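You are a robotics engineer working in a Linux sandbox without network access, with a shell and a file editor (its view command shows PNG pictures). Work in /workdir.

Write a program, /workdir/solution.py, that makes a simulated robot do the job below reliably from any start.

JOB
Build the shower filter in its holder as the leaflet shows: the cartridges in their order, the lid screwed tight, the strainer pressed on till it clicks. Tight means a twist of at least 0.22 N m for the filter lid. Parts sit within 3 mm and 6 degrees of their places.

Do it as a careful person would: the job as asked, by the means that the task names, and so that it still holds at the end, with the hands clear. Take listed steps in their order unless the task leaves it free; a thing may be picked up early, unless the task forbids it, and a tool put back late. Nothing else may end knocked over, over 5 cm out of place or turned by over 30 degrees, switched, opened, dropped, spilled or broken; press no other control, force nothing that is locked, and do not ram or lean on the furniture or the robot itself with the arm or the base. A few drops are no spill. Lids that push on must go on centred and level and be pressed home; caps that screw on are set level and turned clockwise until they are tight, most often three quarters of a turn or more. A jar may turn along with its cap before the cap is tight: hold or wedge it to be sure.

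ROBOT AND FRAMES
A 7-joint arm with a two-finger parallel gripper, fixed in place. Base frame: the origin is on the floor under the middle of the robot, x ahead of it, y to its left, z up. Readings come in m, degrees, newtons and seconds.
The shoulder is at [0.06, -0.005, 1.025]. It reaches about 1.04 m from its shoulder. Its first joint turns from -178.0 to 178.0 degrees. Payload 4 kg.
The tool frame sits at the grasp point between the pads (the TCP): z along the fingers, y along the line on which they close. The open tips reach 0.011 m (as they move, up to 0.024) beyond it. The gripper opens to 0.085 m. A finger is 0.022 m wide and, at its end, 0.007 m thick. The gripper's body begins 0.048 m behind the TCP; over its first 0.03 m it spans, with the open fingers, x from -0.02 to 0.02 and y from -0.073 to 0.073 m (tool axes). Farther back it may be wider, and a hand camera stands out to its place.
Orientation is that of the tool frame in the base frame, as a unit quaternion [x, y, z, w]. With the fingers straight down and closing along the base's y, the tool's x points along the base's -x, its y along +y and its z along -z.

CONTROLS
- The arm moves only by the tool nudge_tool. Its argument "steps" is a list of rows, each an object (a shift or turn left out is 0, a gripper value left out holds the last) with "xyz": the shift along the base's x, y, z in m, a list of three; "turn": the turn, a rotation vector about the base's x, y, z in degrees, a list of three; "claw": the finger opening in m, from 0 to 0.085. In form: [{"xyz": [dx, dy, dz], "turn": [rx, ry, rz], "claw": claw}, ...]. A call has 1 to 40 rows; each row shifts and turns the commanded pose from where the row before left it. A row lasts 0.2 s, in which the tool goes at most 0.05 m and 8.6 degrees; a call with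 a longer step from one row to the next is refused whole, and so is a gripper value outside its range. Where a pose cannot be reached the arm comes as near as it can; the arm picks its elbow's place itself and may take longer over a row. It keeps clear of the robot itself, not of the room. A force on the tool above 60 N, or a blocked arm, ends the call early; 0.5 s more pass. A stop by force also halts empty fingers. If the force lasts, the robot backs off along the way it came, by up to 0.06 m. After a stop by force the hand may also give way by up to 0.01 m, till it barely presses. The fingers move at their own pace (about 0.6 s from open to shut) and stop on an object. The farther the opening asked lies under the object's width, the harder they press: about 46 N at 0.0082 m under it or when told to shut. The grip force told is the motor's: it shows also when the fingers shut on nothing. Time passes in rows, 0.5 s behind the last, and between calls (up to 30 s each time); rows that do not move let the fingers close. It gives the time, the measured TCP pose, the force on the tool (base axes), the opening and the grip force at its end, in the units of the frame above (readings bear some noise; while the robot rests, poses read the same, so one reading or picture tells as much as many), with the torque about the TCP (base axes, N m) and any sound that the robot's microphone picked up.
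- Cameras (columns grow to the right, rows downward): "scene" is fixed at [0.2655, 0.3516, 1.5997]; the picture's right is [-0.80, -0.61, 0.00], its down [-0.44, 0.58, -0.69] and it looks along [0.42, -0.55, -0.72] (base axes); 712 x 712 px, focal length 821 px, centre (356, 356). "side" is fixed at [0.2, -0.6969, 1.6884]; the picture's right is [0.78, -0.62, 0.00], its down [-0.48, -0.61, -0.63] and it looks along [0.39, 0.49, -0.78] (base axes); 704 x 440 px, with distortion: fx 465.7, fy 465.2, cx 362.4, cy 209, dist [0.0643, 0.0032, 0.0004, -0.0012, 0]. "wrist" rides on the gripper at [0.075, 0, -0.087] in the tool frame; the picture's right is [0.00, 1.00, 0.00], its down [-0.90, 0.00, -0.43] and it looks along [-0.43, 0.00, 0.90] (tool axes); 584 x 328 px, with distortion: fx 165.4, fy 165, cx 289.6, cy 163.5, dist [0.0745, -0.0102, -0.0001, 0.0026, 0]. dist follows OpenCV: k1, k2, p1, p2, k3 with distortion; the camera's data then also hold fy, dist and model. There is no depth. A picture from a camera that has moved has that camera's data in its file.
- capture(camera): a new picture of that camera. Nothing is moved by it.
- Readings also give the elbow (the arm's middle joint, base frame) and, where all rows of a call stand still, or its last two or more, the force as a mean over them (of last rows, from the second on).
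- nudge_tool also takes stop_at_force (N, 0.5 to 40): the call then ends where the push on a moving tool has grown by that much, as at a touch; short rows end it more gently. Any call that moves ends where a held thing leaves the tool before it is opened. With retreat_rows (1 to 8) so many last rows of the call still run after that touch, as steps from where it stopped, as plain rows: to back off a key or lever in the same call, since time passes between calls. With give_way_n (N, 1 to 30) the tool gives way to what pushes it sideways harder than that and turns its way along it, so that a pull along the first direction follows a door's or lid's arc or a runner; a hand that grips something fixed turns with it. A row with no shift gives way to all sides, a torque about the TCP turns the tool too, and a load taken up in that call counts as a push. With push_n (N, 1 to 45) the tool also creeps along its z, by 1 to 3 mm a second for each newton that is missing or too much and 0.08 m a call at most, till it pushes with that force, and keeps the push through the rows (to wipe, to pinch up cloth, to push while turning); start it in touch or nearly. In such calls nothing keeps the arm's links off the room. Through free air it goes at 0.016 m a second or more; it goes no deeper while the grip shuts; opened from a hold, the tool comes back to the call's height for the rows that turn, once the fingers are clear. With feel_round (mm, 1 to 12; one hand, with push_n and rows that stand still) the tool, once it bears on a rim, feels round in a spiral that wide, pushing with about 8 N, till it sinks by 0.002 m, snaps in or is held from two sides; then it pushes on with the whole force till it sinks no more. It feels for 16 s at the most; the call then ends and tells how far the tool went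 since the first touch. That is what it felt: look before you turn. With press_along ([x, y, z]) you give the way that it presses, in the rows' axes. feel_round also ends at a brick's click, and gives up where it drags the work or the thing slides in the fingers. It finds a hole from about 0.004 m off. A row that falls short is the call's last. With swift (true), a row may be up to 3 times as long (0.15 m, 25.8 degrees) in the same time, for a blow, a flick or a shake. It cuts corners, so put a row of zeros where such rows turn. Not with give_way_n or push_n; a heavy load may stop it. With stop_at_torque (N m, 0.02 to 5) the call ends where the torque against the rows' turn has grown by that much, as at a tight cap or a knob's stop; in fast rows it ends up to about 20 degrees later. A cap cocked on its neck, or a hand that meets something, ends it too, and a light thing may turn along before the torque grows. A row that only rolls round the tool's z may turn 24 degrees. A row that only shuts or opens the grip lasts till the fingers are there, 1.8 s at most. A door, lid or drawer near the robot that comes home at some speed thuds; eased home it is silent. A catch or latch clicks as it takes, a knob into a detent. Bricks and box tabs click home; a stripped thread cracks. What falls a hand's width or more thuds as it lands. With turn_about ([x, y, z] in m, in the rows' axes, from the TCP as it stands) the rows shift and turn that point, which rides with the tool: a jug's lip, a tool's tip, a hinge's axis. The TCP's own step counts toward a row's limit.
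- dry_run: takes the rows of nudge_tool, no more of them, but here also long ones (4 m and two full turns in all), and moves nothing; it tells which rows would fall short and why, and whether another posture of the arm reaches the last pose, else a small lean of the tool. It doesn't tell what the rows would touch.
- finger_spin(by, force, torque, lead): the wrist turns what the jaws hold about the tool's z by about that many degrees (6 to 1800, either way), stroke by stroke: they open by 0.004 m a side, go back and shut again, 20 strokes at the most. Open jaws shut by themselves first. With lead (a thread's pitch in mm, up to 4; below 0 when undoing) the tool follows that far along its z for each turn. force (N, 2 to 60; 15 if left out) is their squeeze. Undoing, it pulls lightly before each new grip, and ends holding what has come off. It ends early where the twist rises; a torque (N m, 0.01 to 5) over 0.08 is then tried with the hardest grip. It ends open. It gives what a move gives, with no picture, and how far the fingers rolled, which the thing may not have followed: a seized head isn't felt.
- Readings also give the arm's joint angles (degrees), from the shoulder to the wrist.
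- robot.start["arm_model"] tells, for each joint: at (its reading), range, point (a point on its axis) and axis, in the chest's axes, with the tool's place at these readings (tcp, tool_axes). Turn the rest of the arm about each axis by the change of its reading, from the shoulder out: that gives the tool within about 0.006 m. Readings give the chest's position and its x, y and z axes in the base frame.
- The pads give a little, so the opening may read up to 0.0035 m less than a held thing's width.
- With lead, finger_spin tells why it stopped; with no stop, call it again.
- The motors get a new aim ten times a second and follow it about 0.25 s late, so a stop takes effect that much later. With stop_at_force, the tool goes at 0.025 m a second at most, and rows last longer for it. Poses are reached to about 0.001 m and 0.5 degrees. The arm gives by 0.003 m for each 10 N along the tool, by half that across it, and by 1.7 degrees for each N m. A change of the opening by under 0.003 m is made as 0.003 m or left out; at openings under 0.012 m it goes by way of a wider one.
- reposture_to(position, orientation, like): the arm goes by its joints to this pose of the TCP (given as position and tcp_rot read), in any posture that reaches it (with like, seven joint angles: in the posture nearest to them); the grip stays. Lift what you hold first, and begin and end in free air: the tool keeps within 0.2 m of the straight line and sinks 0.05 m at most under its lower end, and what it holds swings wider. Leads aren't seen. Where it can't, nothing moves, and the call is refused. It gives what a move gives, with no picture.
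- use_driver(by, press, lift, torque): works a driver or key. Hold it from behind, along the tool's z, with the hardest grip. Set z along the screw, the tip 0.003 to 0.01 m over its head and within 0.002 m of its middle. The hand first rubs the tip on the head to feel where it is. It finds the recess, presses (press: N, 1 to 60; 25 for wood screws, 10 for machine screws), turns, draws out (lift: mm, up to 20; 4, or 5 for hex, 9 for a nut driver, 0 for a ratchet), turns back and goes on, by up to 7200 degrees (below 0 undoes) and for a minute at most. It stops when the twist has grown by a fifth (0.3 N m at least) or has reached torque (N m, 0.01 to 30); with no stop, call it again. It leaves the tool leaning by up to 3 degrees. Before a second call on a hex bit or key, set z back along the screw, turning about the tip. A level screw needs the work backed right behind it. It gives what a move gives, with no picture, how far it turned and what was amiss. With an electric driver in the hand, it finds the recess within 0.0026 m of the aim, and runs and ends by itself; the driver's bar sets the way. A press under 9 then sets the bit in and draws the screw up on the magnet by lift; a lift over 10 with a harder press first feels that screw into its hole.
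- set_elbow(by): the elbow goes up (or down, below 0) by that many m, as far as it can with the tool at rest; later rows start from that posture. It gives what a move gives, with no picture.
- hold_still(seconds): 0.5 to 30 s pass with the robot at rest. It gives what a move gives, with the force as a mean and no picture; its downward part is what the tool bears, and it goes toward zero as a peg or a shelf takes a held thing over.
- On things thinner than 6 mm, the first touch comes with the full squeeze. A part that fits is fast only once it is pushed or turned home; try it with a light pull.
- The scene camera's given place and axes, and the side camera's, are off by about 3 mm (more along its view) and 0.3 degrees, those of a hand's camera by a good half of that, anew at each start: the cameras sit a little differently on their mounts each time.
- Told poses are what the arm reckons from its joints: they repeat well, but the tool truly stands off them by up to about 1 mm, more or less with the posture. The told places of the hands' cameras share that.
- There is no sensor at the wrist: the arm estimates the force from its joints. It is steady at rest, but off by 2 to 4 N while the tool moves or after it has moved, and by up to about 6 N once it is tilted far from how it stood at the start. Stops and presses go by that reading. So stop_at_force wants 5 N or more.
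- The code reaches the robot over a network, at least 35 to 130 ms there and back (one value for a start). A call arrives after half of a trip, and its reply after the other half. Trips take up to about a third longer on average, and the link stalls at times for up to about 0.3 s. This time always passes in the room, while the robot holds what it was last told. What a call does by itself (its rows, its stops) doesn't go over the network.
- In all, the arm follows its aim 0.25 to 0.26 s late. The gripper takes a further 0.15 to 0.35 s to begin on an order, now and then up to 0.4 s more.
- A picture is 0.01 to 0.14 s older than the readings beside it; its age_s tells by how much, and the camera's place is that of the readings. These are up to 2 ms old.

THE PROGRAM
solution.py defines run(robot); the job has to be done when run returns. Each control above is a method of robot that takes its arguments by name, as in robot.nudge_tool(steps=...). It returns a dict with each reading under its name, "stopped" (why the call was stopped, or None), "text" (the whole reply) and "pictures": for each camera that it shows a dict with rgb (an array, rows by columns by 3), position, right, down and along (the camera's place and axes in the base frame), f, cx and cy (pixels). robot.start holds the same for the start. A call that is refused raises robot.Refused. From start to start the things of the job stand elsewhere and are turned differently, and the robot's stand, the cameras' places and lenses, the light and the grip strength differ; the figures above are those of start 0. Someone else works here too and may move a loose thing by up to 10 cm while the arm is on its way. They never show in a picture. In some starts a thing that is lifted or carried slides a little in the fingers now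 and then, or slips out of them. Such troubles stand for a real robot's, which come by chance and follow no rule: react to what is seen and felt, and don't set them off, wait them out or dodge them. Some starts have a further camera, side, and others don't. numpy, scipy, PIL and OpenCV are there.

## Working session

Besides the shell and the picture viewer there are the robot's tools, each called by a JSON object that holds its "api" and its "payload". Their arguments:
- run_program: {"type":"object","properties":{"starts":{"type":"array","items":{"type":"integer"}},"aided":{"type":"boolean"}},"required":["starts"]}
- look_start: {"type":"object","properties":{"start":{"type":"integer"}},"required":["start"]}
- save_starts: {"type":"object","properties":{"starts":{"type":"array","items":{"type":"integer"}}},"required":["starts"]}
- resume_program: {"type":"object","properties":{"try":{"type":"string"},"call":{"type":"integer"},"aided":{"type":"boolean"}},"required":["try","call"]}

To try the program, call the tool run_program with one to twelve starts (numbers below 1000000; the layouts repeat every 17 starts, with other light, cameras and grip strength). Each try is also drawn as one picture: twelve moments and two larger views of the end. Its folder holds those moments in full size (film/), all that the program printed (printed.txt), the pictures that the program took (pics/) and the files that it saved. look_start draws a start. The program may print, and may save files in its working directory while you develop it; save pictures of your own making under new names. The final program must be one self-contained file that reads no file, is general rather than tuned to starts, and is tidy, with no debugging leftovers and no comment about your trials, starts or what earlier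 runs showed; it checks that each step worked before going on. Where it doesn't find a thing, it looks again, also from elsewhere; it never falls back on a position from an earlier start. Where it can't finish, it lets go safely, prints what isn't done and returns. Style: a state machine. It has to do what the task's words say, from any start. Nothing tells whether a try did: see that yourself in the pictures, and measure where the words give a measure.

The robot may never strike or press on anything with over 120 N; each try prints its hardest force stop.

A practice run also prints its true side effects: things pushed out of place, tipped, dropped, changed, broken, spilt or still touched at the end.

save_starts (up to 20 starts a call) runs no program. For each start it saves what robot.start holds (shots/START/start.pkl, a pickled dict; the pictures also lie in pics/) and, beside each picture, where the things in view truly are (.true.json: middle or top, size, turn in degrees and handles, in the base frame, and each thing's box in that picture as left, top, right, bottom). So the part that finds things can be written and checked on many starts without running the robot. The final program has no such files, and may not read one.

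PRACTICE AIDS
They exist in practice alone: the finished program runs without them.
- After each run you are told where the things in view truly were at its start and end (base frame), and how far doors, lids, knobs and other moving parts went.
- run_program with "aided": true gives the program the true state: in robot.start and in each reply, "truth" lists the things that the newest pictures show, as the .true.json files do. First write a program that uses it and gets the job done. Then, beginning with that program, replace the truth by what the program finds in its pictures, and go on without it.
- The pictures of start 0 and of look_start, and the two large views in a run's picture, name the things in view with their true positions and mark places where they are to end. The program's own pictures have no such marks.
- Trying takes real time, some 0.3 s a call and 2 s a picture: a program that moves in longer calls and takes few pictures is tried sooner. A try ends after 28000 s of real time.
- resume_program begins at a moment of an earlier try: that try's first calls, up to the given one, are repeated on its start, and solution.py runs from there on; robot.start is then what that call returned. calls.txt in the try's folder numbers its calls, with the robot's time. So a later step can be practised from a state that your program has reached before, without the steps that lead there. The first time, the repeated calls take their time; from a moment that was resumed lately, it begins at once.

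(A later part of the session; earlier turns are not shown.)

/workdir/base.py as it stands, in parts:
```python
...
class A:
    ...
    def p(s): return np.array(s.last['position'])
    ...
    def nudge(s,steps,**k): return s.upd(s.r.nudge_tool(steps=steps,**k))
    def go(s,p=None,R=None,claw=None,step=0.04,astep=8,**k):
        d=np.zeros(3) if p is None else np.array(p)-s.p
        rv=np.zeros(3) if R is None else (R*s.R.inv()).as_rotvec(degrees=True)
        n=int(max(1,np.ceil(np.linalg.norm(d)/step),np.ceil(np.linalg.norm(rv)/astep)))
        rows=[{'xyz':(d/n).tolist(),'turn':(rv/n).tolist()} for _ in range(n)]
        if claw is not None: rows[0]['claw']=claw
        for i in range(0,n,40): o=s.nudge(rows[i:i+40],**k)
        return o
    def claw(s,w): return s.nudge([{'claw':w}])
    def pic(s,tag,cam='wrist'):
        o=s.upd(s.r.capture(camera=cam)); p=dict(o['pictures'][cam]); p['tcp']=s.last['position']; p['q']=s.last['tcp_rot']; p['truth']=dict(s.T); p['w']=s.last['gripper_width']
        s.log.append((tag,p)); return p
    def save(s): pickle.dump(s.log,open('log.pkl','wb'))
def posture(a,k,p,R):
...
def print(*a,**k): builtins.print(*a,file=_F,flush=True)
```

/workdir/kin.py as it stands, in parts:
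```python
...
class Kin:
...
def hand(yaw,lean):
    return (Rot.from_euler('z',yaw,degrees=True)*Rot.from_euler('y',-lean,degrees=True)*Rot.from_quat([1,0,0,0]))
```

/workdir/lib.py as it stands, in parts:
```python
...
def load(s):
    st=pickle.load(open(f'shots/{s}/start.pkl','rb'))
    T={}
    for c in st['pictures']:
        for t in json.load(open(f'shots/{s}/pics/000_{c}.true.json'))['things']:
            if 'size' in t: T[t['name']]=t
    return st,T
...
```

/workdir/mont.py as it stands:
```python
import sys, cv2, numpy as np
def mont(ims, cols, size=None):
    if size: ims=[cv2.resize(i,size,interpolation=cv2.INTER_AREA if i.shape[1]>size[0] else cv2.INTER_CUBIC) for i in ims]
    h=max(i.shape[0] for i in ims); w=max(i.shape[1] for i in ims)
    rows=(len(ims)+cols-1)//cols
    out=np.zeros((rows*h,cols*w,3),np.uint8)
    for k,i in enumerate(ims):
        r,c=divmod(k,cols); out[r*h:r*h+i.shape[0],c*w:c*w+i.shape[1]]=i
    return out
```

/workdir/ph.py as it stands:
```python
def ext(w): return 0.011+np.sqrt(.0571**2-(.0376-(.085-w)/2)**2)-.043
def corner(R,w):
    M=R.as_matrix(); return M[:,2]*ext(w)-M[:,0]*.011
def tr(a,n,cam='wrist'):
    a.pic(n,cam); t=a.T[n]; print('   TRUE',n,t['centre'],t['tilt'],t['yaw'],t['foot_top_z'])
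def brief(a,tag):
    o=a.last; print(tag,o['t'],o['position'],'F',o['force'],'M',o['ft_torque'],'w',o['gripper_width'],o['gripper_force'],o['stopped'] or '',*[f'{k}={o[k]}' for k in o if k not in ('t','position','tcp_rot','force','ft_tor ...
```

{"api": "run_program", "payload": {"starts": [7], "aided": true}}

```text
start 7: the program ran to its end; ended at 28 s after 26 calls; force stops 0; side effects: none; picture: runs/006_start7/film.png
truly, at the start (base frame, m): red seal middle [0.679, 0.096, 0.819], turned -89.0 degrees; white filter cartridge middle [0.579, -0.304, 0.818], turned 47.0 degrees; black filter cartridge middle [0.558, 0.291, 0.818], turned -29.0 degrees; orange filter cartridge middle [0.551, -0.216, 0.818], turned 163.0 degrees; clear sleeve middle [0.557, 0.024, 0.844], turned -164.0 degrees; filter lid middle [0.608, -0.388, 0.825], turned -16.0 degrees; blue strainer middle [0.735, -0.351, 0.816], turned 69.0 degrees; filter foot middle [0.643, -0.055, 0.868], turned -89.0 degrees; filter work board middle [0.628, -0.056, 0.812], turned -89.0 degrees
truly, at the end (base frame, m): red seal middle [0.678, 0.096, 0.819], turned -90.0 degrees; white filter cartridge middle [0.579, -0.304, 0.818], turned 47.0 degrees; black filter cartridge middle [0.558, 0.291, 0.818], turned -29.0 degrees; orange filter cartridge middle [0.551, -0.216, 0.818], turned 163.0 degrees; clear sleeve middle [0.557, 0.024, 0.844], turned -164.0 degrees; filter lid middle [0.608, -0.388, 0.825], turned -16.0 degrees; blue strainer middle [0.735, -0.351, 0.816], turned 69.0 degrees; filter foot middle [0.643, -0.055, 0.868], turned -89.0 degrees; filter work board middle [0.628, -0.056, 0.812], turned -89.0 degrees; filter leaflet middle [0.846, -0.05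, 0.933], turned -89.0 degrees; dabber dish middle [0.811, -0.336, 0.89], slid to -0.0 (shut 0.0, open 0.004); spare toothbrush head middle [0.787, 0.218, 0.838], turned -89.0 degrees; polish remover dabber middle [0.811, -0.336, 0.841], turned -89.0 degrees; nail care drawer middle [0.738, -0.152, 0.659], slid to 0.0 (shut 0.0, open 0.425); wax warmer dial middle [0.943, -0.193, 0.841], turned to 0.0 degrees (shut 0.0, open 140.0); spare toothbrush head middle [0.786, 0.248, 0.838], turned -89.0 degrees
truly, parts that move: roller set lid turns from 0 (shut) to 92 (open) degrees: -0 at the start, -0 to -0 on the way, -0 at the end; nail care drawer slides from 0 (shut) to 425 (open) mm: 0 at the start, 0 to 0 on the way, 0 at the end; makeup drawer slides from 0 (shut) to 425 (open) mm: 0 at the start, 0 to 0 on the way, 0 at the end; dabber dish slides from 0 (shut) to 4 (open) mm: -0 at the start, -0 to -0 on the way, -0 at the end; wax warmer dial turns from 0 (shut) to 140 (open) degrees: 0 at the start, 0 to 0 on the way, 0 at the end
```

```bash
cd /workdir; cut -c1-120 $(ls -d runs/* | tail -1)/out.txt
```

```text
posture [  9.8   0.3   0.2 113.6   8.1  36.7 -14.9]
[24.0, -0.1, 14.5, 114.2, 7.9, 36.5, -14.6] 8.7
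   TRUE red seal [0.679, 0.096, 0.819] 0 -89.0 [0.817, 0.822]
red seal 12.2 [0.6761, 0.0946, 0.8358] F [-1.4, -0.2, -0.6] M [-0.12, -0.19, 0.23] w 0.07 0.0 
 grip 13.3 [0.6753, 0.0945, 0.8356] F [-1.6, -0.5, 0.1] M [-0.06, -0.17, 0.22] w 0.0537 7.0  mean force=[-1.5, -0.41, -0
   TRUE red seal [0.679, 0.095, 0.82] 0 -89.0 [0.817, 0.822]
 up 14.1 [0.6761, 0.0953, 0.8379] F [-1.2, -1.3, -1.1] M [-0.04, -0.32, 0.18] w 0.0507 0.9 stopped in row 2: the held th
   TRUE red seal [0.679, 0.096, 0.82] 1 -90.0 [0.817, 0.823]
 up 15.1 [0.6754, 0.0959, 0.8432] F [-0.4, -1.2, -0.9] M [-0.03, -0.03, 0.1] w 0.0503 0.1 
   TRUE red seal [0.679, 0.097, 0.82] 2 -90.0 [0.817, 0.824]
 up 17.3 [0.6752, 0.0953, 0.8658] F [-1.0, -0.9, -0.4] M [0.09, -0.03, 0.01] w 0.0503 0.1 
   TRUE red seal [0.678, 0.096, 0.819] 0 -90.0 [0.817, 0.822]
 lifted 18.5 [0.6747, 0.0948, 0.9584] F [-1.0, -0.7, -0.7] M [-0.08, -0.03, 0.18] w 0.0503 0.0 
   TRUE red seal [0.678, 0.096, 0.819] 0 -90.0 [0.817, 0.822]
 over 22.2 [0.6391, -0.0559, 0.9581] F [-2.1, -0.2, -0.5] M [-0.29, -0.31, 0.11] w 0.0503 0.1 
   TRUE red seal [0.678, 0.096, 0.819] 0 -90.0 [0.817, 0.822]
 near 23.4 [0.6392, -0.0549, 0.874] F [1.0, -0.7, -0.6] M [0.06, -0.03, 0.06] w 0.0503 0.0 
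   TRUE red seal [0.678, 0.096, 0.819] 0 -90.0 [0.817, 0.822]
 down, want 0.8621 24.6 [0.6392, -0.0543, 0.8622] F [0.4, -1.3, -0.6] M [0.03, 0.01, 0.15] w 0.0503 0.0 
   TRUE red seal [0.678, 0.096, 0.819] 0 -90.0 [0.817, 0.822]
   TRUE red seal [0.678, 0.096, 0.819] 0 -90.0 [0.817, 0.822]
   TRUE red seal [0.678, 0.096, 0.819] 0 -90.0 [0.817, 0.822]
```

```bash
cd /workdir; python3 -c "
from lib import *
L=pickle.load(open('runs/006_start7/log.pkl','rb'))
ims=[cv2.resize(L[i][1]['rgb'][140:260,230:350,::-1],None,fx=3,fy=3,interpolation=cv2.INTER_CUBIC) for i in range(1,5)]
cv2.imwrite('v/a.png',np.clip(mont(ims,4)*1.6,0,255).astype(np.uint8))"
```

```text
(no output)
```

View /workdir/v/a.png

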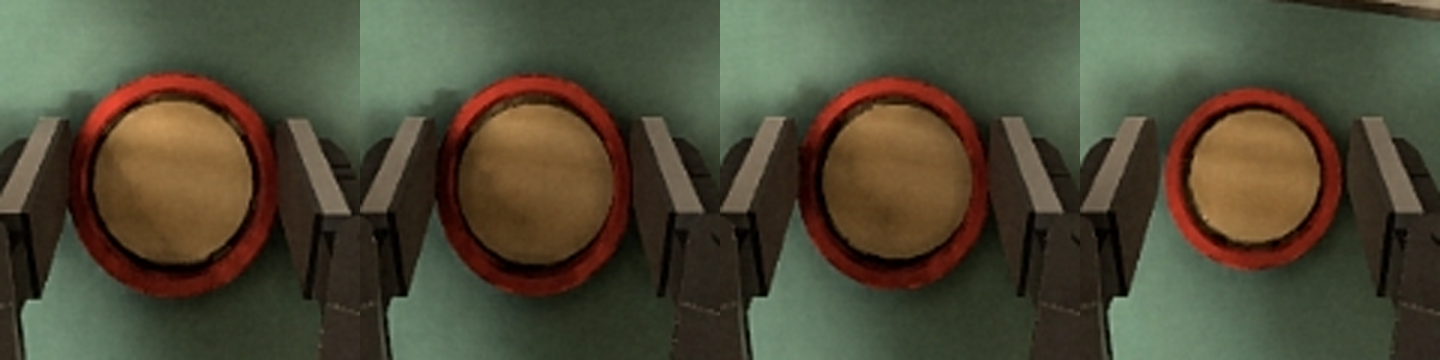

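```bash
cd /workdir; cat > t.py <<'E'
def run(robot):
    a=A(robot); k=Kin(robot.start)
    posture(a,k,[.55,.05,1.05],hand(0,30))
    f=np.array(a.T['filter foot']['centre']); L=45; n='red seal'; w=.005
    c=np.array(a.T[n]['centre']); yaw=np.degrees(np.arctan2(c[1],c[0]-.06)); R=hand(yaw,L)
    def ax(yaw): return np.array([np.cos(np.radians(yaw)),np.sin(np.radians(yaw)),0]),np.array([-np.sin(np.radians(yaw)),np.cos(np.radians(yaw)),0])
    fw,sd=ax(yaw)
    a.go(c+[0,0,.1],R,claw=.0); tr(a,n)
    c=np.array(a.T[n]['centre'])
    g=np.array([c[0],c[1],.817])-corner(R,w)
    a.go(g+[0,0,.01]); a.go(g-[0,0,.006],stop_at_force=5,step=.002); brief(a,'touch, want %.4f'%g[2]); a.nudge([{},{},{}]); brief(a,'still')
    z=a.p[2]
    a.go(g+[0,0,.02]); a.claw(.02)
    g=g+sd*.0255+[0,0,.001]
    a.go(g+[0,0,.02]); a.pic('pre'); a.go(g); a.go(g); brief(a,n); a.pic('pre')
    a.claw(.0); brief(a,' grip'); tr(a,n)
    for dz in (.008,.03): a.go(g+[0,0,dz],step=.005); brief(a,' up'); tr(a,n)
    zt=g[2]+(.945-.817)
    a.go([g[0],g[1],zt]); brief(a,' lifted'); tr(a,n)
    yaw=np.degrees(np.arctan2(f[1],f[0]-.06)); R=hand(yaw,L); fw,sd=ax(yaw)
    h=np.array([f[0],f[1],.850])-corner(R,w)+sd*.0255
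    a.go([h[0],h[1],zt],R); a.go([h[0],h[1],zt]); brief(a,' over'); tr(a,n)
    a.go(h+[0,0,.012],stop_at_force=6); brief(a,' near'); tr(a,n)
    a.go(h-[0,0,.003],stop_at_force=5,step=.002); brief(a,' down, want %.4f'%h[2]); tr(a,n)
    a.claw(.016); tr(a,n); a.go([a.p[0],a.p[1],.96]); tr(a,n)
    a.save()
E
cat kin.py base.py ph.py t.py > solution.py
```

```text
(no output)
```

{"api": "run_program", "payload": {"starts": [7], "aided": true}}

```text
start 7: the program ran to its end; ended at 35 s after 32 calls; force stops 0; side effects: none; picture: runs/007_start7/film.png
truly, at the start (base frame, m): red seal middle [0.679, 0.096, 0.819], turned -89.0 degrees; white filter cartridge middle [0.579, -0.304, 0.818], turned 47.0 degrees; black filter cartridge middle [0.558, 0.291, 0.818], turned -29.0 degrees; orange filter cartridge middle [0.551, -0.216, 0.818], turned 163.0 degrees; clear sleeve middle [0.557, 0.024, 0.844], turned -164.0 degrees; filter lid middle [0.608, -0.388, 0.825], turned -16.0 degrees; blue strainer middle [0.735, -0.351, 0.816], turned 69.0 degrees; filter foot middle [0.643, -0.055, 0.868], turned -89.0 degrees; filter work board middle [0.628, -0.056, 0.812], turned -89.0 degrees
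truly, at the end (base frame, m): red seal middle [0.678, 0.105, 0.818], turned -85.0 degrees; white filter cartridge middle [0.579, -0.304, 0.818], turned 47.0 degrees; black filter cartridge middle [0.558, 0.29, 0.818], turned -29.0 degrees; orange filter cartridge middle [0.551, -0.216, 0.818], turned 163.0 degrees; clear sleeve middle [0.557, 0.024, 0.844], turned -164.0 degrees; filter lid middle [0.608, -0.388, 0.825], turned -16.0 degrees; blue strainer middle [0.735, -0.351, 0.816], turned 69.0 degrees; filter foot middle [0.643, -0.056, 0.868], turned -88.0 degrees; filter work board middle [0.628, -0.056, 0.812], turned -89.0 degrees; filter leaflet middle [0.846, -0.05, 0.933], turned -89.0 degrees; spare toothbrush head middle [0.787, 0.218, 0.838], turned -89.0 degrees; spare toothbrush head middle [0.786, 0.248, 0.838], turned -89.0 degrees; nail care drawer middle [0.738, -0.152, 0.659], slid to 0.0 (shut 0.0, open 0.425); dabber dish middle [0.811, -0.336, 0.89], slid to -0.0 (shut 0.0, open 0.004); wax warmer dial middle [0.943, -0.193, 0.841], turned to 0.0 degrees (shut 0.0, open 140.0); polish remover dabber middle [0.811, -0.336, 0.841], turned -89.0 degrees
truly, parts that move: roller set lid turns from 0 (shut) to 92 (open) degrees: -0 at the start, -0 to -0 on the way, -0 at the end; nail care drawer slides from 0 (shut) to 425 (open) mm: 0 at the start, 0 to 0 on the way, 0 at the end; makeup drawer slides from 0 (shut) to 425 (open) mm: 0 at the start, 0 to 0 on the way, 0 at the end; dabber dish slides from 0 (shut) to 4 (open) mm: -0 at the start, -0 to -0 on the way, -0 at the end; wax warmer dial turns from 0 (shut) to 140 (open) degrees: 0 at the start, 0 to 0 on the way, 0 at the end
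```

```bash
cd /workdir; R=$(ls -d runs/* | tail -1); cut -c1-120 $R/out.txt; python3 -c "
from lib import *
L=pickle.load(open('$R/log.pkl','rb'))
ims=[cv2.resize(L[i][1]['rgb'][130:270,230:370,::-1],None,fx=2.5,fy=2.5,interpolation=cv2.INTER_CUBIC) for i in (2,3,5,7,8,9,10,11)]
cv2.imwrite('v/a.png',np.clip(mont(ims,4)*1.5,0,255).astype(np.uint8))"
```

```text
posture [  8.5   6.9   0.3 106.5   6.7  37.1 -12.5]
[12.6, 6.8, 4.8, 106.6, 6.1, 37.1, -12.1] 8.6
   TRUE red seal [0.679, 0.096, 0.819] 0 -89.0 [0.817, 0.822]
touch, want 0.8425 13.2 [0.6689, 0.094, 0.8442] F [-1.0, -0.9, 1.9] M [0.03, 0.11, 0.32] w 0.0 38.4 stopped in row 7: th
still 14.3 [0.669, 0.094, 0.8442] F [-0.9, -0.9, 1.3] M [0.02, 0.11, 0.32] w 0.0 38.1  mean force=[-1.01, -0.83, 1.56]
red seal 18.6 [0.6657, 0.1206, 0.8444] F [0.1, 0.1, 4.1] M [-0.18, -0.02, 0.36] w 0.0201 0.0 
 grip 19.8 [0.6642, 0.1201, 0.8419] F [-0.8, 2.6, 0.8] M [-0.15, 0.13, 0.25] w 0.0 38.4  mean force=[-0.32, 0.72, 2.62]
   TRUE red seal [0.677, 0.105, 0.818] 17 -82.0 [0.807, 0.829]
 up 20.9 [0.6662, 0.1188, 0.8521] F [0.0, -0.8, -0.7] M [-0.01, -0.11, 0.1] w 0.0 38.4 
   TRUE red seal [0.678, 0.105, 0.818] 17 -83.0 [0.807, 0.829]
 up 22.5 [0.6654, 0.1196, 0.8736] F [-0.4, -0.7, -1.3] M [-0.07, -0.21, 0.16] w 0.0 38.3 
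   TRUE red seal [0.678, 0.105, 0.818] 17 -83.0 [0.807, 0.829]
 lifted 23.7 [0.6646, 0.1196, 0.9716] F [0.4, 0.2, 0.2] M [-0.17, 0.07, -0.05] w 0.0 38.5 
   TRUE red seal [0.678, 0.105, 0.818] 17 -83.0 [0.807, 0.829]
 over 25.9 [0.6352, -0.0282, 0.9704] F [0.0, 0.2, -0.6] M [-0.12, 0.2, 0.11] w 0.0 38.3 
   TRUE red seal [0.678, 0.105, 0.818] 17 -83.0 [0.807, 0.829]
 near 29.8 [0.6358, -0.029, 0.8882] F [0.1, -1.6, 0.0] M [0.02, 0.13, 0.4] w 0.0 38.6 
   TRUE red seal [0.678, 0.105, 0.818] 17 -83.0 [0.807, 0.829]
 down, want 0.8755 32.0 [0.6359, -0.0287, 0.8728] F [1.0, 0.6, 0.8] M [-0.14, 0.04, 0.14] w 0.0 38.5 
   TRUE red seal [0.678, 0.105, 0.818] 17 -83.0 [0.807, 0.829]
   TRUE red seal [0.678, 0.105, 0.818] 17 -85.0 [0.807, 0.829]
   TRUE red seal [0.678, 0.105, 0.818] 17 -85.0 [0.807, 0.829]
```

View /workdir/v/a.png

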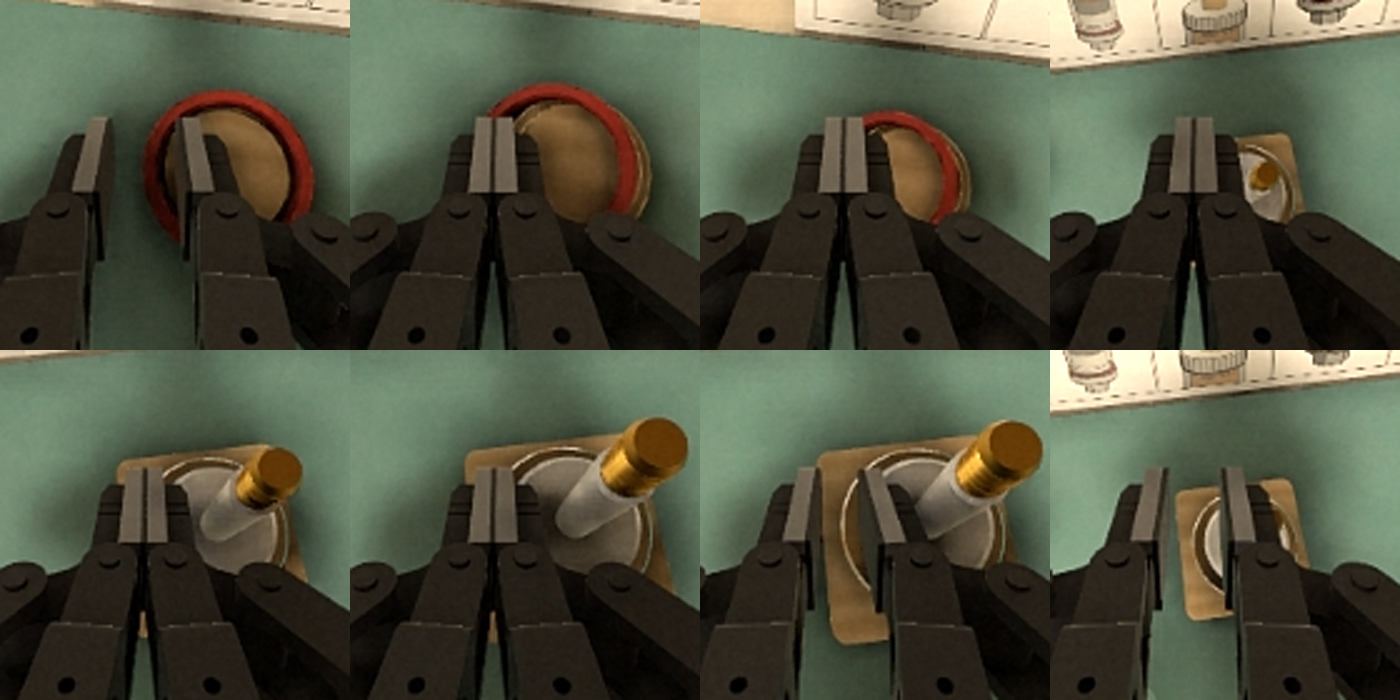

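```bash
cd /workdir; cat > t.py <<'E'
def run(robot):
    a=A(robot); k=Kin(robot.start)
    posture(a,k,[.55,.1,1.05],hand(40,10))
    n='red seal'; c0=np.array(a.T[n]['centre'])
    for L,yaw,zc,w in [(0,80,.8125,.051),(35,15,.8105,.051),(35,15,.8105,.048),(0,80,.8125,.048),(35,15,.8125,.046)]:
        R=hand(yaw,L); fw=np.array([np.cos(np.radians(yaw)),np.sin(np.radians(yaw)),0])
        a.go(c0+[0,0,.1],R,claw=.066); a.pic('x'); c=np.array(a.T[n]['centre'])
        print('----',L,yaw,zc,w,c,a.T[n]['tilt'])
        g=np.array([c[0],c[1],zc])-(corner(R,.052)+fw*.002 if L else R.as_matrix()[:,2]*ext(.052))
        a.go(g+[0,0,.02]); a.go(g); a.claw(w); a.nudge([{},{}]); brief(a,' grip'); tr(a,n)
        for dz in (.003,.006,.012): a.go(g+[0,0,dz],step=.003); brief(a,' up'); tr(a,n)
        a.go(g+[0,0,.07]); robot.hold_still(seconds=5); tr(a,n)
        a.go(g+[0,0,.006]); a.claw(.066); tr(a,n)
    a.save()
E
cat kin.py base.py ph.py t.py > solution.py
```

```text
(no output)
```

{"api": "run_program", "payload": {"starts": [13], "aided": true}}

```text
start 13: the program ran to its end; ended at 107 s after 96 calls; force stops 0; side effects: none; picture: runs/008_start13/film.png
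truly, at the start (base frame, m): red seal middle [0.613, 0.172, 0.819], turned -84.0 degrees; white filter cartridge middle [0.658, -0.045, 0.818], turned -104.0 degrees; black filter cartridge middle [0.444, 0.303, 0.818], turned -114.0 degrees; orange filter cartridge middle [0.676, -0.159, 0.818], turned 125.0 degrees; clear sleeve middle [0.613, 0.372, 0.844], turned 54.0 degrees; filter lid middle [0.502, 0.055, 0.825], turned -148.0 degrees; blue strainer middle [0.511, -0.353, 0.816], turned -161.0 degrees; filter foot middle [0.59, 0.018, 0.868], turned -83.0 degrees; filter work board middle [0.576, 0.016, 0.812], turned -83.0 degrees
truly, at the end (base frame, m): red seal middle [0.651, 0.212, 0.81], turned 134.0 degrees; white filter cartridge middle [0.658, -0.045, 0.818], turned -104.0 degrees; black filter cartridge middle [0.443, 0.303, 0.818], turned -114.0 degrees; orange filter cartridge middle [0.675, -0.16, 0.818], turned 125.0 degrees; clear sleeve middle [0.612, 0.372, 0.844], turned 54.0 degrees; filter lid middle [0.501, 0.055, 0.825], turned -148.0 degrees; blue strainer middle [0.511, -0.353, 0.816], turned -161.0 degrees; spare toothbrush head middle [0.709, 0.304, 0.838], turned -83.0 degrees; spare toothbrush head middle [0.706, 0.333, 0.838], turned -83.0 degrees; filter foot middle [0.59, 0.018, 0.868], turned -83.0 degrees; tweezers middle [0.707, 0.41, 0.803], turned -3.0 degrees; filter work board middle [0.575, 0.016, 0.812], turned -83.0 degrees; filter leaflet middle [0.798, 0.041, 0.933], turned -85.0 degrees; eyelash curler middle [0.773, 0.402, 0.803], turned 15.0 degrees; makeup drawer middle [0.635, 0.439, 0.659], slid to 0.0 (shut 0.0, open 0.425); sanitizer start button middle [0.86, 0.432, 0.838], slid to -0.0 (shut 0.0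, open 0.002)
truly, parts that move: dabber dish slides from 0 (shut) to 4 (open) mm: -0 at the start, -0 to -0 on the way, -0 at the end; roller set lid turns from 0 (shut) to 92 (open) degrees: -0 at the start, -0 to -0 on the way, -0 at the end; nail care drawer slides from 0 (shut) to 425 (open) mm: 0 at the start, 0 to 0 on the way, 0 at the end; makeup drawer slides from 0 (shut) to 425 (open) mm: 0 at the start, 0 to 0 on the way, 0 at the end; sanitizer start button slides from 0 (shut) to 2 (open) mm: -0 at the start, -0 to -0 on the way, -0 at the end
```

```bash
cd /workdir; R=$(ls -d runs/* | tail -1); sed -e 's/M \[[^]]*\]//' -e 's/mean force.*//' -e 's/TRUE red seal//' $R/out.txt | cut -c1-100
```

```text
posture [ 7.7 20.3 -0.6 81.5 -5.4 69.7 33.2]
[7.2, 20.3, -1.4, 81.6, -5.2, 69.6, 33.0] 7.2
---- 0 80 0.8125 0.051 [0.613 0.172 0.819] 0
 grip 13.3 [0.6128, 0.1717, 0.8333] F [0.1, 2.1, -1.3]  w 0.0521 2.7  
    [0.613, 0.172, 0.82] 0 -85.0 [0.817, 0.822]
 up 14.5 [0.6132, 0.1717, 0.8364] F [1.4, 2.2, -1.1]  w 0.0517 0.6 
    [0.613, 0.172, 0.82] 1 -86.0 [0.817, 0.823]
 up 15.7 [0.6129, 0.172, 0.8396] F [-0.2, 0.8, -1.6]  w 0.0517 0.8 
    [0.613, 0.172, 0.82] 1 -88.0 [0.817, 0.823]
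 up 16.9 [0.6129, 0.1719, 0.8456] F [-1.4, 1.0, -0.3]  w 0.0511 0.1 
    [0.613, 0.172, 0.819] 0 -90.0 [0.817, 0.822]
    [0.613, 0.172, 0.819] 0 -90.0 [0.817, 0.822]
    [0.614, 0.171, 0.819] 0 -90.0 [0.817, 0.822]
---- 35 15 0.8105 0.051 [0.614 0.171 0.819] 0
 grip 34.2 [0.609, 0.1699, 0.8337] F [0.5, 1.8, -1.5]  w 0.0528 7.5 stopped in row 1: the held thing
    [0.615, 0.171, 0.82] 3 -86.0 [0.816, 0.825]
 up 35.4 [0.6097, 0.1703, 0.8368] F [-1.7, 4.1, -0.9]  w 0.0507 1.4 
    [0.613, 0.171, 0.82] 1 -88.0 [0.817, 0.823]
 up 36.6 [0.609, 0.1688, 0.8405] F [0.9, 2.5, -2.4]  w 0.0524 4.5 
    [0.613, 0.17, 0.821] 4 -87.0 [0.816, 0.825]
 up 37.7 [0.6088, 0.1698, 0.8461] F [0.3, 2.3, -1.8]  w 0.0503 0.0 stopped in row 2: the held thing 
    [0.613, 0.17, 0.819] 0 -85.0 [0.817, 0.822]
    [0.613, 0.17, 0.819] 0 -85.0 [0.817, 0.822]
    [0.613, 0.171, 0.819] 0 -85.0 [0.817, 0.822]
---- 35 15 0.8105 0.048 [0.613 0.171 0.819] 0
 grip 54.2 [0.6079, 0.1701, 0.8348] F [-0.1, 5.8, -0.4]  w 0.0496 9.1  
    [0.652, 0.212, 0.812] 177 134.0 [0.807, 0.816]
 up 55.2 [0.6079, 0.1701, 0.8348] F [1.1, 6.2, -2.6]  w 0.0496 9.9 
    [0.652, 0.212, 0.812] 177 134.0 [0.807, 0.816]
 up 56.4 [0.6079, 0.1702, 0.835] F [4.5, 8.1, -10.5]  w 0.0496 9.0 
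    [0.652, 0.212, 0.812] 177 134.0 [0.807, 0.816]
 up 58.1 [0.609, 0.1677, 0.8527] F [0.5, 2.2, -0.8]  w 0.0477 0.0 stopped in row 4: the held thing l
    [0.651, 0.212, 0.811] 178 134.0 [0.808, 0.815]
    [0.651, 0.212, 0.811] 178 134.0 [0.808, 0.815]
    [0.651, 0.212, 0.811] 178 134.0 [0.808, 0.815]
---- 0 80 0.8125 0.048 [0.651 0.212 0.811] 178
 grip 74.5 [0.6507, 0.2112, 0.8344] F [1.3, 0.5, 1.3]  w 0.0477 0.1  
    [0.651, 0.212, 0.811] 180 134.0 [0.808, 0.813]
 up 75.5 [0.6508, 0.2121, 0.835] F [-0.4, 2.5, -1.3]  w 0.0477 0.1 
    [0.651, 0.212, 0.81] 180 134.0 [0.808, 0.813]
 up 76.7 [0.6508, 0.2123, 0.8411] F [0.5, 1.1, -1.6]  w 0.0477 0.0 
    [0.651, 0.212, 0.81] 180 134.0 [0.808, 0.813]
 up 77.9 [0.6516, 0.2115, 0.8454] F [-0.3, 0.8, -1.1]  w 0.0477 0.1 
    [0.651, 0.212, 0.81] 180 134.0 [0.808, 0.813]
    [0.651, 0.212, 0.81] 180 134.0 [0.808, 0.813]
    [0.651, 0.212, 0.81] 180 134.0 [0.808, 0.813]
---- 35 15 0.8125 0.046 [0.651 0.212 0.81 ] 180
 grip 94.6 [0.6453, 0.2113, 0.8369] F [-0.7, 3.3, 2.0]  w 0.0456 0.4  
    [0.651, 0.212, 0.81] 180 134.0 [0.808, 0.813]
 up 95.6 [0.6457, 0.2099, 0.8386] F [-0.8, 2.5, -0.6]  w 0.0456 0.0 
    [0.651, 0.212, 0.81] 180 134.0 [0.808, 0.813]
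 up 96.8 [0.6465, 0.2113, 0.8426] F [-1.5, 3.2, -0.9]  w 0.0456 0.1 
    [0.651, 0.212, 0.81] 180 134.0 [0.808, 0.813]
 up 98.0 [0.6458, 0.2105, 0.8475] F [-0.8, 2.1, -0.2]  w 0.0456 0.0 
    [0.651, 0.212, 0.81] 180 134.0 [0.808, 0.813]
    [0.651, 0.212, 0.81] 180 134.0 [0.808, 0.813]
    [0.651, 0.212, 0.81] 180 134.0 [0.808, 0.813]
```

```bash
cd /workdir; python3 -c "
from lib import *
L=pickle.load(open('runs/008_start13/log.pkl','rb'))
print(len(L))
ims=[cv2.resize(L[i][1]['rgb'][135:235,235:345,::-1],None,fx=4,fy=4,interpolation=cv2.INTER_CUBIC) for i in (1,2,3,4)]
ims+=[cv2.resize(L[i][1]['rgb'][145:245,235:345,::-1],None,fx=4,fy=4,interpolation=cv2.INTER_CUBIC) for i in (8,9,10,15)]
cv2.imwrite('v/a.png',np.clip(mont(ims,4)*1.5,0,255).astype(np.uint8))"
```

```text
35
```

View /workdir/v/a.png

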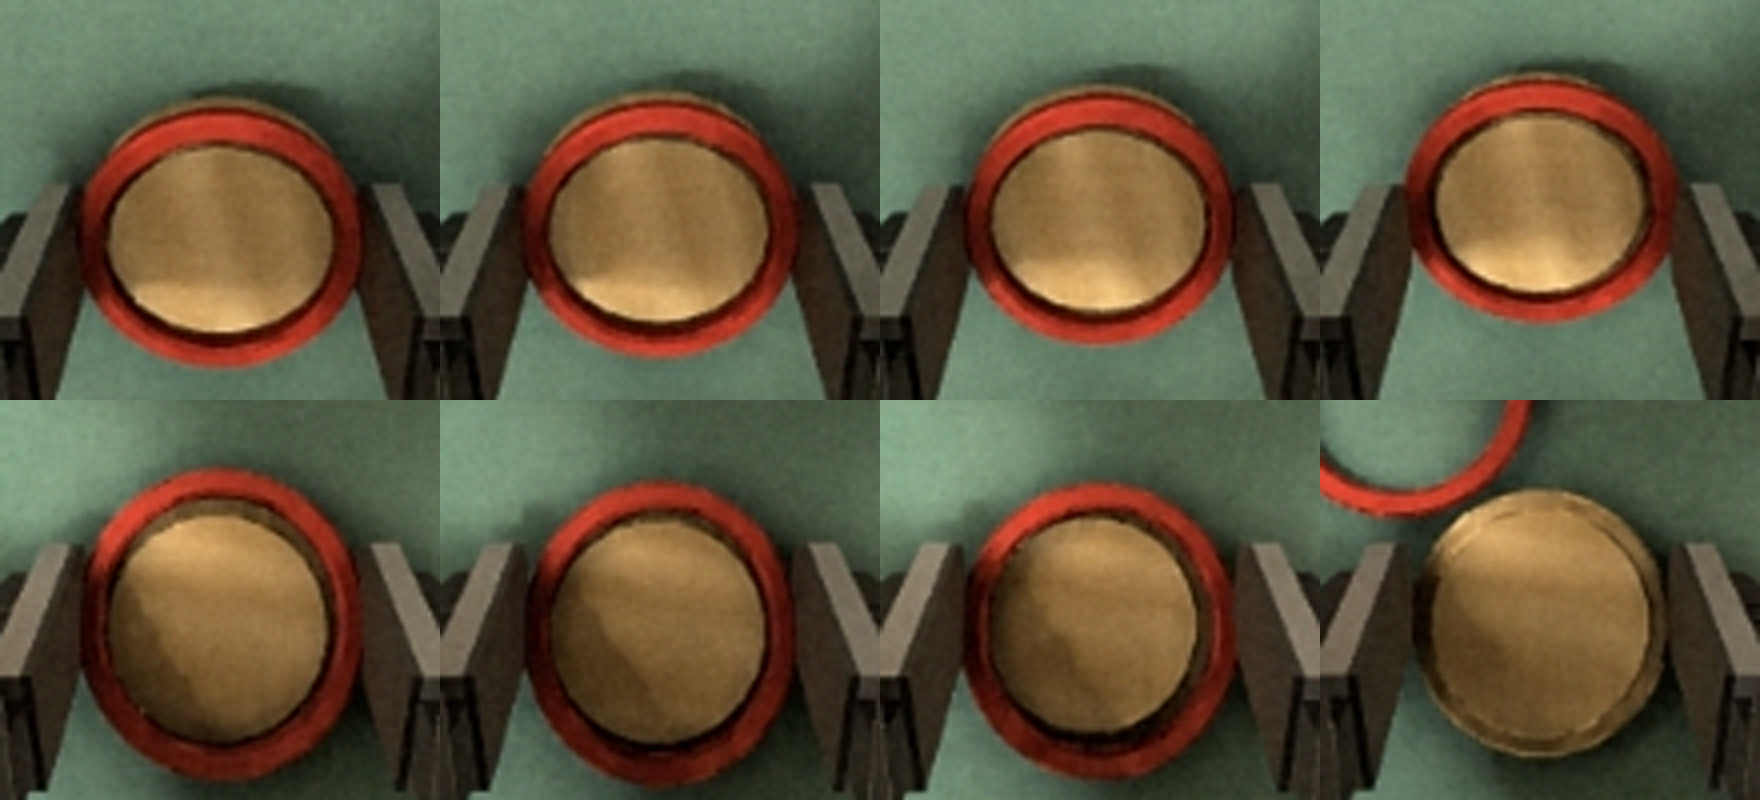

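```bash
cd /workdir; cat > t.py <<'E'
def run(robot):
    a=A(robot); k=Kin(robot.start)
    n='red seal'; c=np.array(a.T[n]['centre'])
    L,yaw,shut,lift={172:(0,90,.003,.0006),70:(30,0,.003,.0006),49:(40,0,.003,.0006),71:(20,0,.0,.0006)}[int(round(c[1]*1000))]
    R=hand(yaw,L); fw=np.array([np.cos(np.radians(yaw)),np.sin(np.radians(yaw)),0]); sd=np.array([-fw[1],fw[0],0])
    posture(a,k,[.55,.1,1.05],R)
    print('----',L,yaw,shut)
    a.go(c+[0,0,.1],R,claw=.016); a.pic('x'); c=np.array(a.T[n]['centre'])
    g=np.array([c[0],c[1],.819])-(corner(R,.005)+fw*(.001 if L<35 else 0) if L else R.as_matrix()[:,2]*ext(.005))
    a.go(g+[0,0,.008]); a.go(g-[0,0,.005],stop_at_force=5,step=.002); a.nudge([{},{},{}]); brief(a,'touch, want %.4f'%g[2])
    z=a.p[2]+a.last['force'][2]*.0002+lift
    a.nudge([{'xyz':[0,0,.008]}])
    g=g+sd*.025; g[2]=z
    a.go(g+[0,0,.008]); a.go(g,step=.003); a.go(g); brief(a,n); a.pic('pre')
    a.claw(shut); a.nudge([{},{}]); brief(a,' grip'); tr(a,n)
    for dz in (.004,.03): a.go(g+[0,0,dz],step=.004); brief(a,' up'); tr(a,n)
    a.go(g+[-.05,0,.12]); robot.hold_still(seconds=5); tr(a,n)
    a.save()
E
cat kin.py base.py ph.py t.py > solution.py; cat > last.sh <<'E'
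for R in $(ls -d runs/* | tail -${1:-1}); do echo $R; sed -e 's/M \[[^]]*\]//' -e 's/mean force.*//' -e 's/TRUE red seal//' -e 's/stopped in row/STOP/' $R/out.txt | cut -c1-${2:-100}; done
E
chmod +x last.sh
```

```text
(no output)
```

{"api": "run_program", "payload": {"starts": [13,15,12,11], "aided": true}}

```text
start 13: the program ran to its end; ended at 29 s after 21 calls; force stops 0; side effects: none; picture: runs/009_start13/film.png
truly, at the start (base frame, m): red seal middle [0.613, 0.172, 0.819], turned -84.0 degrees; white filter cartridge middle [0.658, -0.045, 0.818], turned -104.0 degrees; black filter cartridge middle [0.444, 0.303, 0.818], turned -114.0 degrees; orange filter cartridge middle [0.676, -0.159, 0.818], turned 125.0 degrees; clear sleeve middle [0.613, 0.372, 0.844], turned 54.0 degrees; filter lid middle [0.502, 0.055, 0.825], turned -148.0 degrees; blue strainer middle [0.511, -0.353, 0.816], turned -161.0 degrees; filter foot middle [0.59, 0.018, 0.868], turned -83.0 degrees; filter work board middle [0.576, 0.016, 0.812], turned -83.0 degrees
truly, at the end (base frame, m): red seal middle [0.613, 0.172, 0.819], turned -83.0 degrees; white filter cartridge middle [0.658, -0.045, 0.818], turned -104.0 degrees; black filter cartridge middle [0.444, 0.303, 0.818], turned -114.0 degrees; orange filter cartridge middle [0.676, -0.159, 0.818], turned 125.0 degrees; clear sleeve middle [0.613, 0.372, 0.844], turned 54.0 degrees; filter lid middle [0.502, 0.055, 0.825], turned -148.0 degrees; blue strainer middle [0.511, -0.353, 0.816], turned -161.0 degrees; filter foot middle [0.59, 0.018, 0.868], turned -83.0 degrees; filter work board middle [0.576, 0.016, 0.812], turned -83.0 degrees; spare toothbrush head middle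 [0.709, 0.304, 0.838], turned -83.0 degrees; spare toothbrush head middle [0.706, 0.333, 0.838], turned -83.0 degrees; filter leaflet middle [0.793, 0.041, 0.933], turned -83.0 degrees; tweezers middle [0.707, 0.41, 0.803], turned -3.0 degrees; eyelash curler middle [0.773, 0.402, 0.803], turned 15.0 degrees; pacifier middle [0.694, 0.518, 0.823], turned -83.0 degrees; makeup drawer middle [0.635, 0.439, 0.659], slid to 0.0 (shut 0.0, open 0.425)
truly, parts that move: dabber dish slides from 0 (shut) to 4 (open) mm: -0 at the start, -0 to -0 on the way, -0 at the end; roller set lid turns from 0 (shut) to 92 (open) degrees: -0 at the start, -0 to -0 on the way, -0 at the end; nail care drawer slides from 0 (shut) to 425 (open) mm: 0 at the start, 0 to 0 on the way, 0 at the end; makeup drawer slides from 0 (shut) to 425 (open) mm: 0 at the start, 0 to 0 on the way, 0 at the end

start 15: the program ran to its end; ended at 31 s after 21 calls; force stops 0; side effects: none; picture: runs/009_start15/film.png
truly, at the start (base frame, m): red seal middle [0.578, 0.07, 0.819], turned -84.0 degrees; white filter cartridge middle [0.55, -0.28, 0.818], turned 22.0 degrees; black filter cartridge middle [0.435, 0.027, 0.818], turned 165.0 degrees; orange filter cartridge middle [0.478, -0.276, 0.818], turned 121.0 degrees; clear sleeve middle [0.539, 0.289, 0.844], turned -11.0 degrees; filter lid middle [0.519, -0.389, 0.825], turned -131.0 degrees; blue strainer middle [0.498, -0.147, 0.816], turned 98.0 degrees; filter foot middle [0.554, -0.084, 0.868], turned -84.0 degrees; filter work board middle [0.539, -0.085, 0.812], turned -84.0 degrees
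truly, at the end (base frame, m): red seal middle [0.578, 0.07, 0.819], turned -84.0 degrees; white filter cartridge middle [0.55, -0.28, 0.818], turned 22.0 degrees; black filter cartridge middle [0.435, 0.027, 0.818], turned 165.0 degrees; orange filter cartridge middle [0.478, -0.276, 0.818], turned 121.0 degrees; clear sleeve middle [0.539, 0.289, 0.844], turned -11.0 degrees; filter lid middle [0.519, -0.389, 0.825], turned -131.0 degrees; blue strainer middle [0.498, -0.147, 0.816], turned 98.0 degrees; filter foot middle [0.554, -0.084, 0.868], turned -84.0 degrees; spare toothbrush head middle [0.675, 0.201, 0.838], turned -84.0 degrees; spare toothbrush head middle [0.672, 0.231, 0.838], turned -84.0 degrees; filter work board middle [0.539, -0.085, 0.812], turned -84.0 degrees; filter leaflet middle [0.757, -0.062, 0.933], turned -84.0 degrees; tweezers middle [0.674, 0.307, 0.803], turned -4.0 degrees; eyelash curler middle [0.74, 0.299, 0.803], turned 14.0 degrees; pacifier middle [0.662, 0.416, 0.823], turned -84.0 degrees; makeup drawer middle [0.602, 0.337, 0.659], slid to 0.0 (shut 0.0, open 0.425)
truly, parts that move: roller set lid turns from 0 (shut) to 92 (open) degrees: -0 at the start, -0 to -0 on the way, -0 at the end; nail care drawer slides from 0 (shut) to 425 (open) mm: 0 at the start, 0 to 0 on the way, 0 at the end; makeup drawer slides from 0 (shut) to 425 (open) mm: 0 at the start, 0 to 0 on the way, 0 at the end

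start 12: the program ran to its end; ended at 32 s after 21 calls; force stops 0; side effects: none; picture: runs/009_start12/film.png
truly, at the start (base frame, m): red seal middle [0.61, 0.049, 0.819], turned -91.0 degrees; white filter cartridge middle [0.489, -0.492, 0.818], turned -54.0 degrees; black filter cartridge middle [0.508, 0.014, 0.818], turned 123.0 degrees; orange filter cartridge middle [0.475, -0.342, 0.818], turned -65.0 degrees; clear sleeve middle [0.653, 0.224, 0.844], turned 65.0 degrees; filter lid middle [0.621, -0.189, 0.825], turned 11.0 degrees; blue strainer middle [0.551, -0.381, 0.816], turned 141.0 degrees; filter foot middle [0.567, -0.101, 0.868], turned -91.0 degrees; filter work board middle [0.552, -0.1, 0.812], turned -91.0 degrees; filter leaflet middle [0.771, -0.104, 0.933], turned -91.0 degrees; spare toothbrush head middle [0.723, 0.167, 0.838], turned -91.0 degrees; spare toothbrush head middle [0.723, 0.197, 0.838], turned -91.0 degrees
truly, at the end (base frame, m): red seal middle [0.61, 0.048, 0.819], turned -91.0 degrees; white filter cartridge middle [0.489, -0.492, 0.818], turned -54.0 degrees; black filter cartridge middle [0.508, 0.014, 0.818], turned 123.0 degrees; orange filter cartridge middle [0.475, -0.342, 0.818], turned -65.0 degrees; clear sleeve middle [0.653, 0.224, 0.844], turned 65.0 degrees; filter lid middle [0.621, -0.189, 0.825], turned 11.0 degrees; blue strainer middle [0.551, -0.381, 0.816], turned 141.0 degrees; filter foot middle [0.567, -0.101, 0.868], turned -91.0 degrees; spare toothbrush head middle [0.723, 0.167, 0.838], turned -91.0 degrees; filter work board middle [0.552, -0.1, 0.812], turned -91.0 degrees; spare toothbrush head middle [0.723, 0.197, 0.838], turned -91.0 degrees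; filter leaflet middle [0.771, -0.104, 0.933], turned -91.0 degrees; tweezers middle [0.734, 0.272, 0.803], turned -11.0 degrees; eyelash curler middle [0.799, 0.256, 0.803], turned 7.0 degrees; pacifier middle [0.736, 0.382, 0.823], turned -91.0 degrees; makeup drawer middle [0.667, 0.311, 0.659], slid to 0.0 (shut 0.0, open 0.425)
truly, parts that move: sanitizer start button slides from 0 (shut) to 2 (open) mm: -0 at the start, -0 to -0 on the way, -0 at the end; roller set lid turns from 0 (shut) to 92 (open) degrees: -0 at the start, -0 to -0 on the way, -0 at the end; nail care drawer slides from 0 (shut) to 425 (open) mm: 0 at the start, 0 to 0 on the way, 0 at the end; makeup drawer slides from 0 (shut) to 425 (open) mm: 0 at the start, 0 to 0 on the way, 0 at the end

start 11: the program ran to its end; ended at 29 s after 21 calls; force stops 0; side effects: none; picture: runs/009_start11/film.png
truly, at the start (base frame, m): red seal middle [0.611, 0.071, 0.819], turned -89.0 degrees; white filter cartridge middle [0.482, -0.459, 0.818], turned 129.0 degrees; black filter cartridge middle [0.496, 0.034, 0.818], turned -146.0 degrees; orange filter cartridge middle [0.564, -0.217, 0.818], turned -78.0 degrees; clear sleeve middle [0.625, 0.31, 0.844], turned -28.0 degrees; filter lid middle [0.653, -0.4, 0.825], turned -159.0 degrees; blue strainer middle [0.639, -0.194, 0.816], turned 153.0 degrees; filter foot middle [0.573, -0.079, 0.868], turned -89.0 degrees; filter work board middle [0.558, -0.079, 0.812], turned -89.0 degrees; filter leaflet middle [0.776, -0.076, 0.933], turned -89.0 degrees
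truly, at the end (base frame, m): red seal middle [0.613, 0.077, 0.819], turned -85.0 degrees; white filter cartridge middle [0.482, -0.459, 0.818], turned 129.0 degrees; black filter cartridge middle [0.496, 0.034, 0.818], turned -146.0 degrees; orange filter cartridge middle [0.564, -0.217, 0.818], turned -78.0 degrees; clear sleeve middle [0.625, 0.31, 0.844], turned -28.0 degrees; filter lid middle [0.653, -0.4, 0.825], turned -159.0 degrees; blue strainer middle [0.639, -0.194, 0.816], turned 153.0 degrees; filter foot middle [0.573, -0.079, 0.868], turned -89.0 degrees; spare toothbrush head middle [0.72, 0.193, 0.838], turned -89.0 degrees; filter work board middle [0.558, -0.079, 0.812], turned -89.0 degrees; spare toothbrush head middle [0.719, 0.223, 0.838], turned -89.0 degrees; filter leaflet middle [0.776, -0.076, 0.933], turned -89.0 degrees; tweezers middle [0.728, 0.299, 0.803], turned -9.0 degrees; eyelash curler middle [0.793, 0.284, 0.803], turned 9.0 degrees; roller set switch middle [0.88, -0.01, 0.821], turned to -11.0 degrees (shut -11.0, open 11.0); pacifier middle [0.726, 0.408, 0.823], turned -89.0 degrees
truly, parts that move: roller set switch turns from -11 (shut) to 11 (open) degrees: -11 at the start, -11 to -11 on the way, -11 at the end; roller set lid turns from 0 (shut) to 92 (open) degrees: -0 at the start, -0 to -0 on the way, -0 at the end; nail care drawer slides from 0 (shut) to 425 (open) mm: 0 at the start, 0 to 0 on the way, 0 at the end; makeup drawer slides from 0 (shut) to 425 (open) mm: 0 at the start, 0 to 0 on the way, 0 at the end
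```

```bash
cd /workdir; ./last.sh 4
```

```text
runs/009_start11
posture [ 14.7  13.3   0.4  94.    5.9  53.4 -17.1]
[13.4, 13.5, -1.5, 93.8, 7.0, 53.7, -18.2] 7.9
---- 20 0 0.0
touch, want 0.8463 13.6 [0.6117, 0.0707, 0.8464] F [2.2, -1.4, 0.5]  w 0.0161 0.0  
red seal 17.1 [0.6122, 0.0959, 0.8472] F [2.8, -2.4, 0.9]  w 0.0161 0.2 
 grip 19.2 [0.6114, 0.0958, 0.8471] F [1.8, -1.5, -0.1]  w 0.0 31.6  
    [0.613, 0.077, 0.819] 11 -85.0 [0.809, 0.829]
 up 20.3 [0.6119, 0.0962, 0.8511] F [1.0, -1.5, -0.8]  w 0.0 32.1 
    [0.613, 0.077, 0.819] 11 -85.0 [0.809, 0.829]
 up 22.3 [0.6118, 0.0959, 0.8772] F [0.3, -1.3, -2.0]  w 0.0 32.0 
    [0.613, 0.077, 0.819] 11 -85.0 [0.809, 0.829]
    [0.613, 0.077, 0.819] 11 -85.0 [0.809, 0.829]
runs/009_start12
posture [ 20.5   4.8   1.9 115.2  29.4  24.4 -41.7]
[24.9, 4.7, 6.9, 115.2, 27.5, 24.2, -39.6] 9.9
---- 40 0 0.003
touch, want 0.8453 15.6 [0.6025, 0.0492, 0.8451] F [1.0, -0.8, 0.6]  w 0.016 0.1  
red seal 19.2 [0.6022, 0.0744, 0.847] F [0.9, 0.4, -0.1]  w 0.016 0.0 
 grip 21.5 [0.6018, 0.0744, 0.8469] F [0.4, 1.2, -0.9]  w 0.002 0.2  
    [0.61, 0.048, 0.819] 0 -91.0 [0.817, 0.822]
 up 22.4 [0.6026, 0.0732, 0.8486] F [0.8, 1.4, -0.9]  w 0.002 0.0 
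    [0.61, 0.048, 0.819] 0 -91.0 [0.817, 0.822]
 up 24.5 [0.6025, 0.0744, 0.877] F [0.8, 1.2, -1.9]  w 0.002 0.1 
    [0.61, 0.048, 0.819] 0 -91.0 [0.817, 0.822]
    [0.61, 0.048, 0.819] 0 -91.0 [0.817, 0.822]
runs/009_start13
posture [11.4 26.6  0.  71.  -0.  82.4 78.6]
[10.0, 26.5, -2.4, 71.1, 1.1, 82.1, 77.8] 4.9
---- 0 90 0.003
touch, want 0.8440 11.5 [0.6127, 0.1714, 0.8438] F [0.7, 1.6, -0.9]  w 0.0156 0.1  
red seal 15.4 [0.5885, 0.1729, 0.8439] F [0.6, 1.2, -0.3]  w 0.0156 0.0 
 grip 17.9 [0.5887, 0.1731, 0.8458] F [-0.7, 0.6, 3.8]  w 0.0032 0.0  
    [0.613, 0.172, 0.819] 0 -83.0 [0.817, 0.822]
 up 18.9 [0.5879, 0.1715, 0.8462] F [0.0, 2.0, -0.4]  w 0.0032 0.0 
    [0.613, 0.172, 0.819] 0 -83.0 [0.817, 0.822]
 up 21.3 [0.588, 0.1718, 0.8741] F [0.9, -0.1, -3.9]  w 0.0032 0.2 
    [0.613, 0.172, 0.819] 0 -83.0 [0.817, 0.822]
    [0.613, 0.172, 0.819] 0 -83.0 [0.817, 0.822]
runs/009_start15
posture [ 17.2   8.2   0.9 104.8  12.8  38.6 -24.3]
[17.1, 8.1, 0.8, 105.1, 13.0, 38.3, -24.5] 9.1
---- 30 0 0.003
touch, want 0.8462 15.3 [0.5745, 0.0707, 0.8461] F [0.0, 0.8, 1.4]  w 0.0161 0.0  
red seal 18.9 [0.5737, 0.0955, 0.8474] F [-0.7, 0.2, -0.1]  w 0.0161 0.0 
 grip 21.1 [0.5737, 0.0955, 0.8475] F [-0.7, 0.2, -0.2]  w 0.0036 0.1  
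    [0.578, 0.07, 0.819] 0 -84.0 [0.817, 0.822]
 up 22.1 [0.5744, 0.0939, 0.8507] F [-1.3, -1.0, -1.8]  w 0.0036 0.0 
    [0.578, 0.07, 0.819] 0 -84.0 [0.817, 0.822]
 up 24.1 [0.5732, 0.0963, 0.8773] F [-2.0, 0.8, -2.2]  w 0.0036 0.1 
    [0.578, 0.07, 0.819] 0 -84.0 [0.817, 0.822]
    [0.578, 0.07, 0.819] 0 -84.0 [0.817, 0.822]
```

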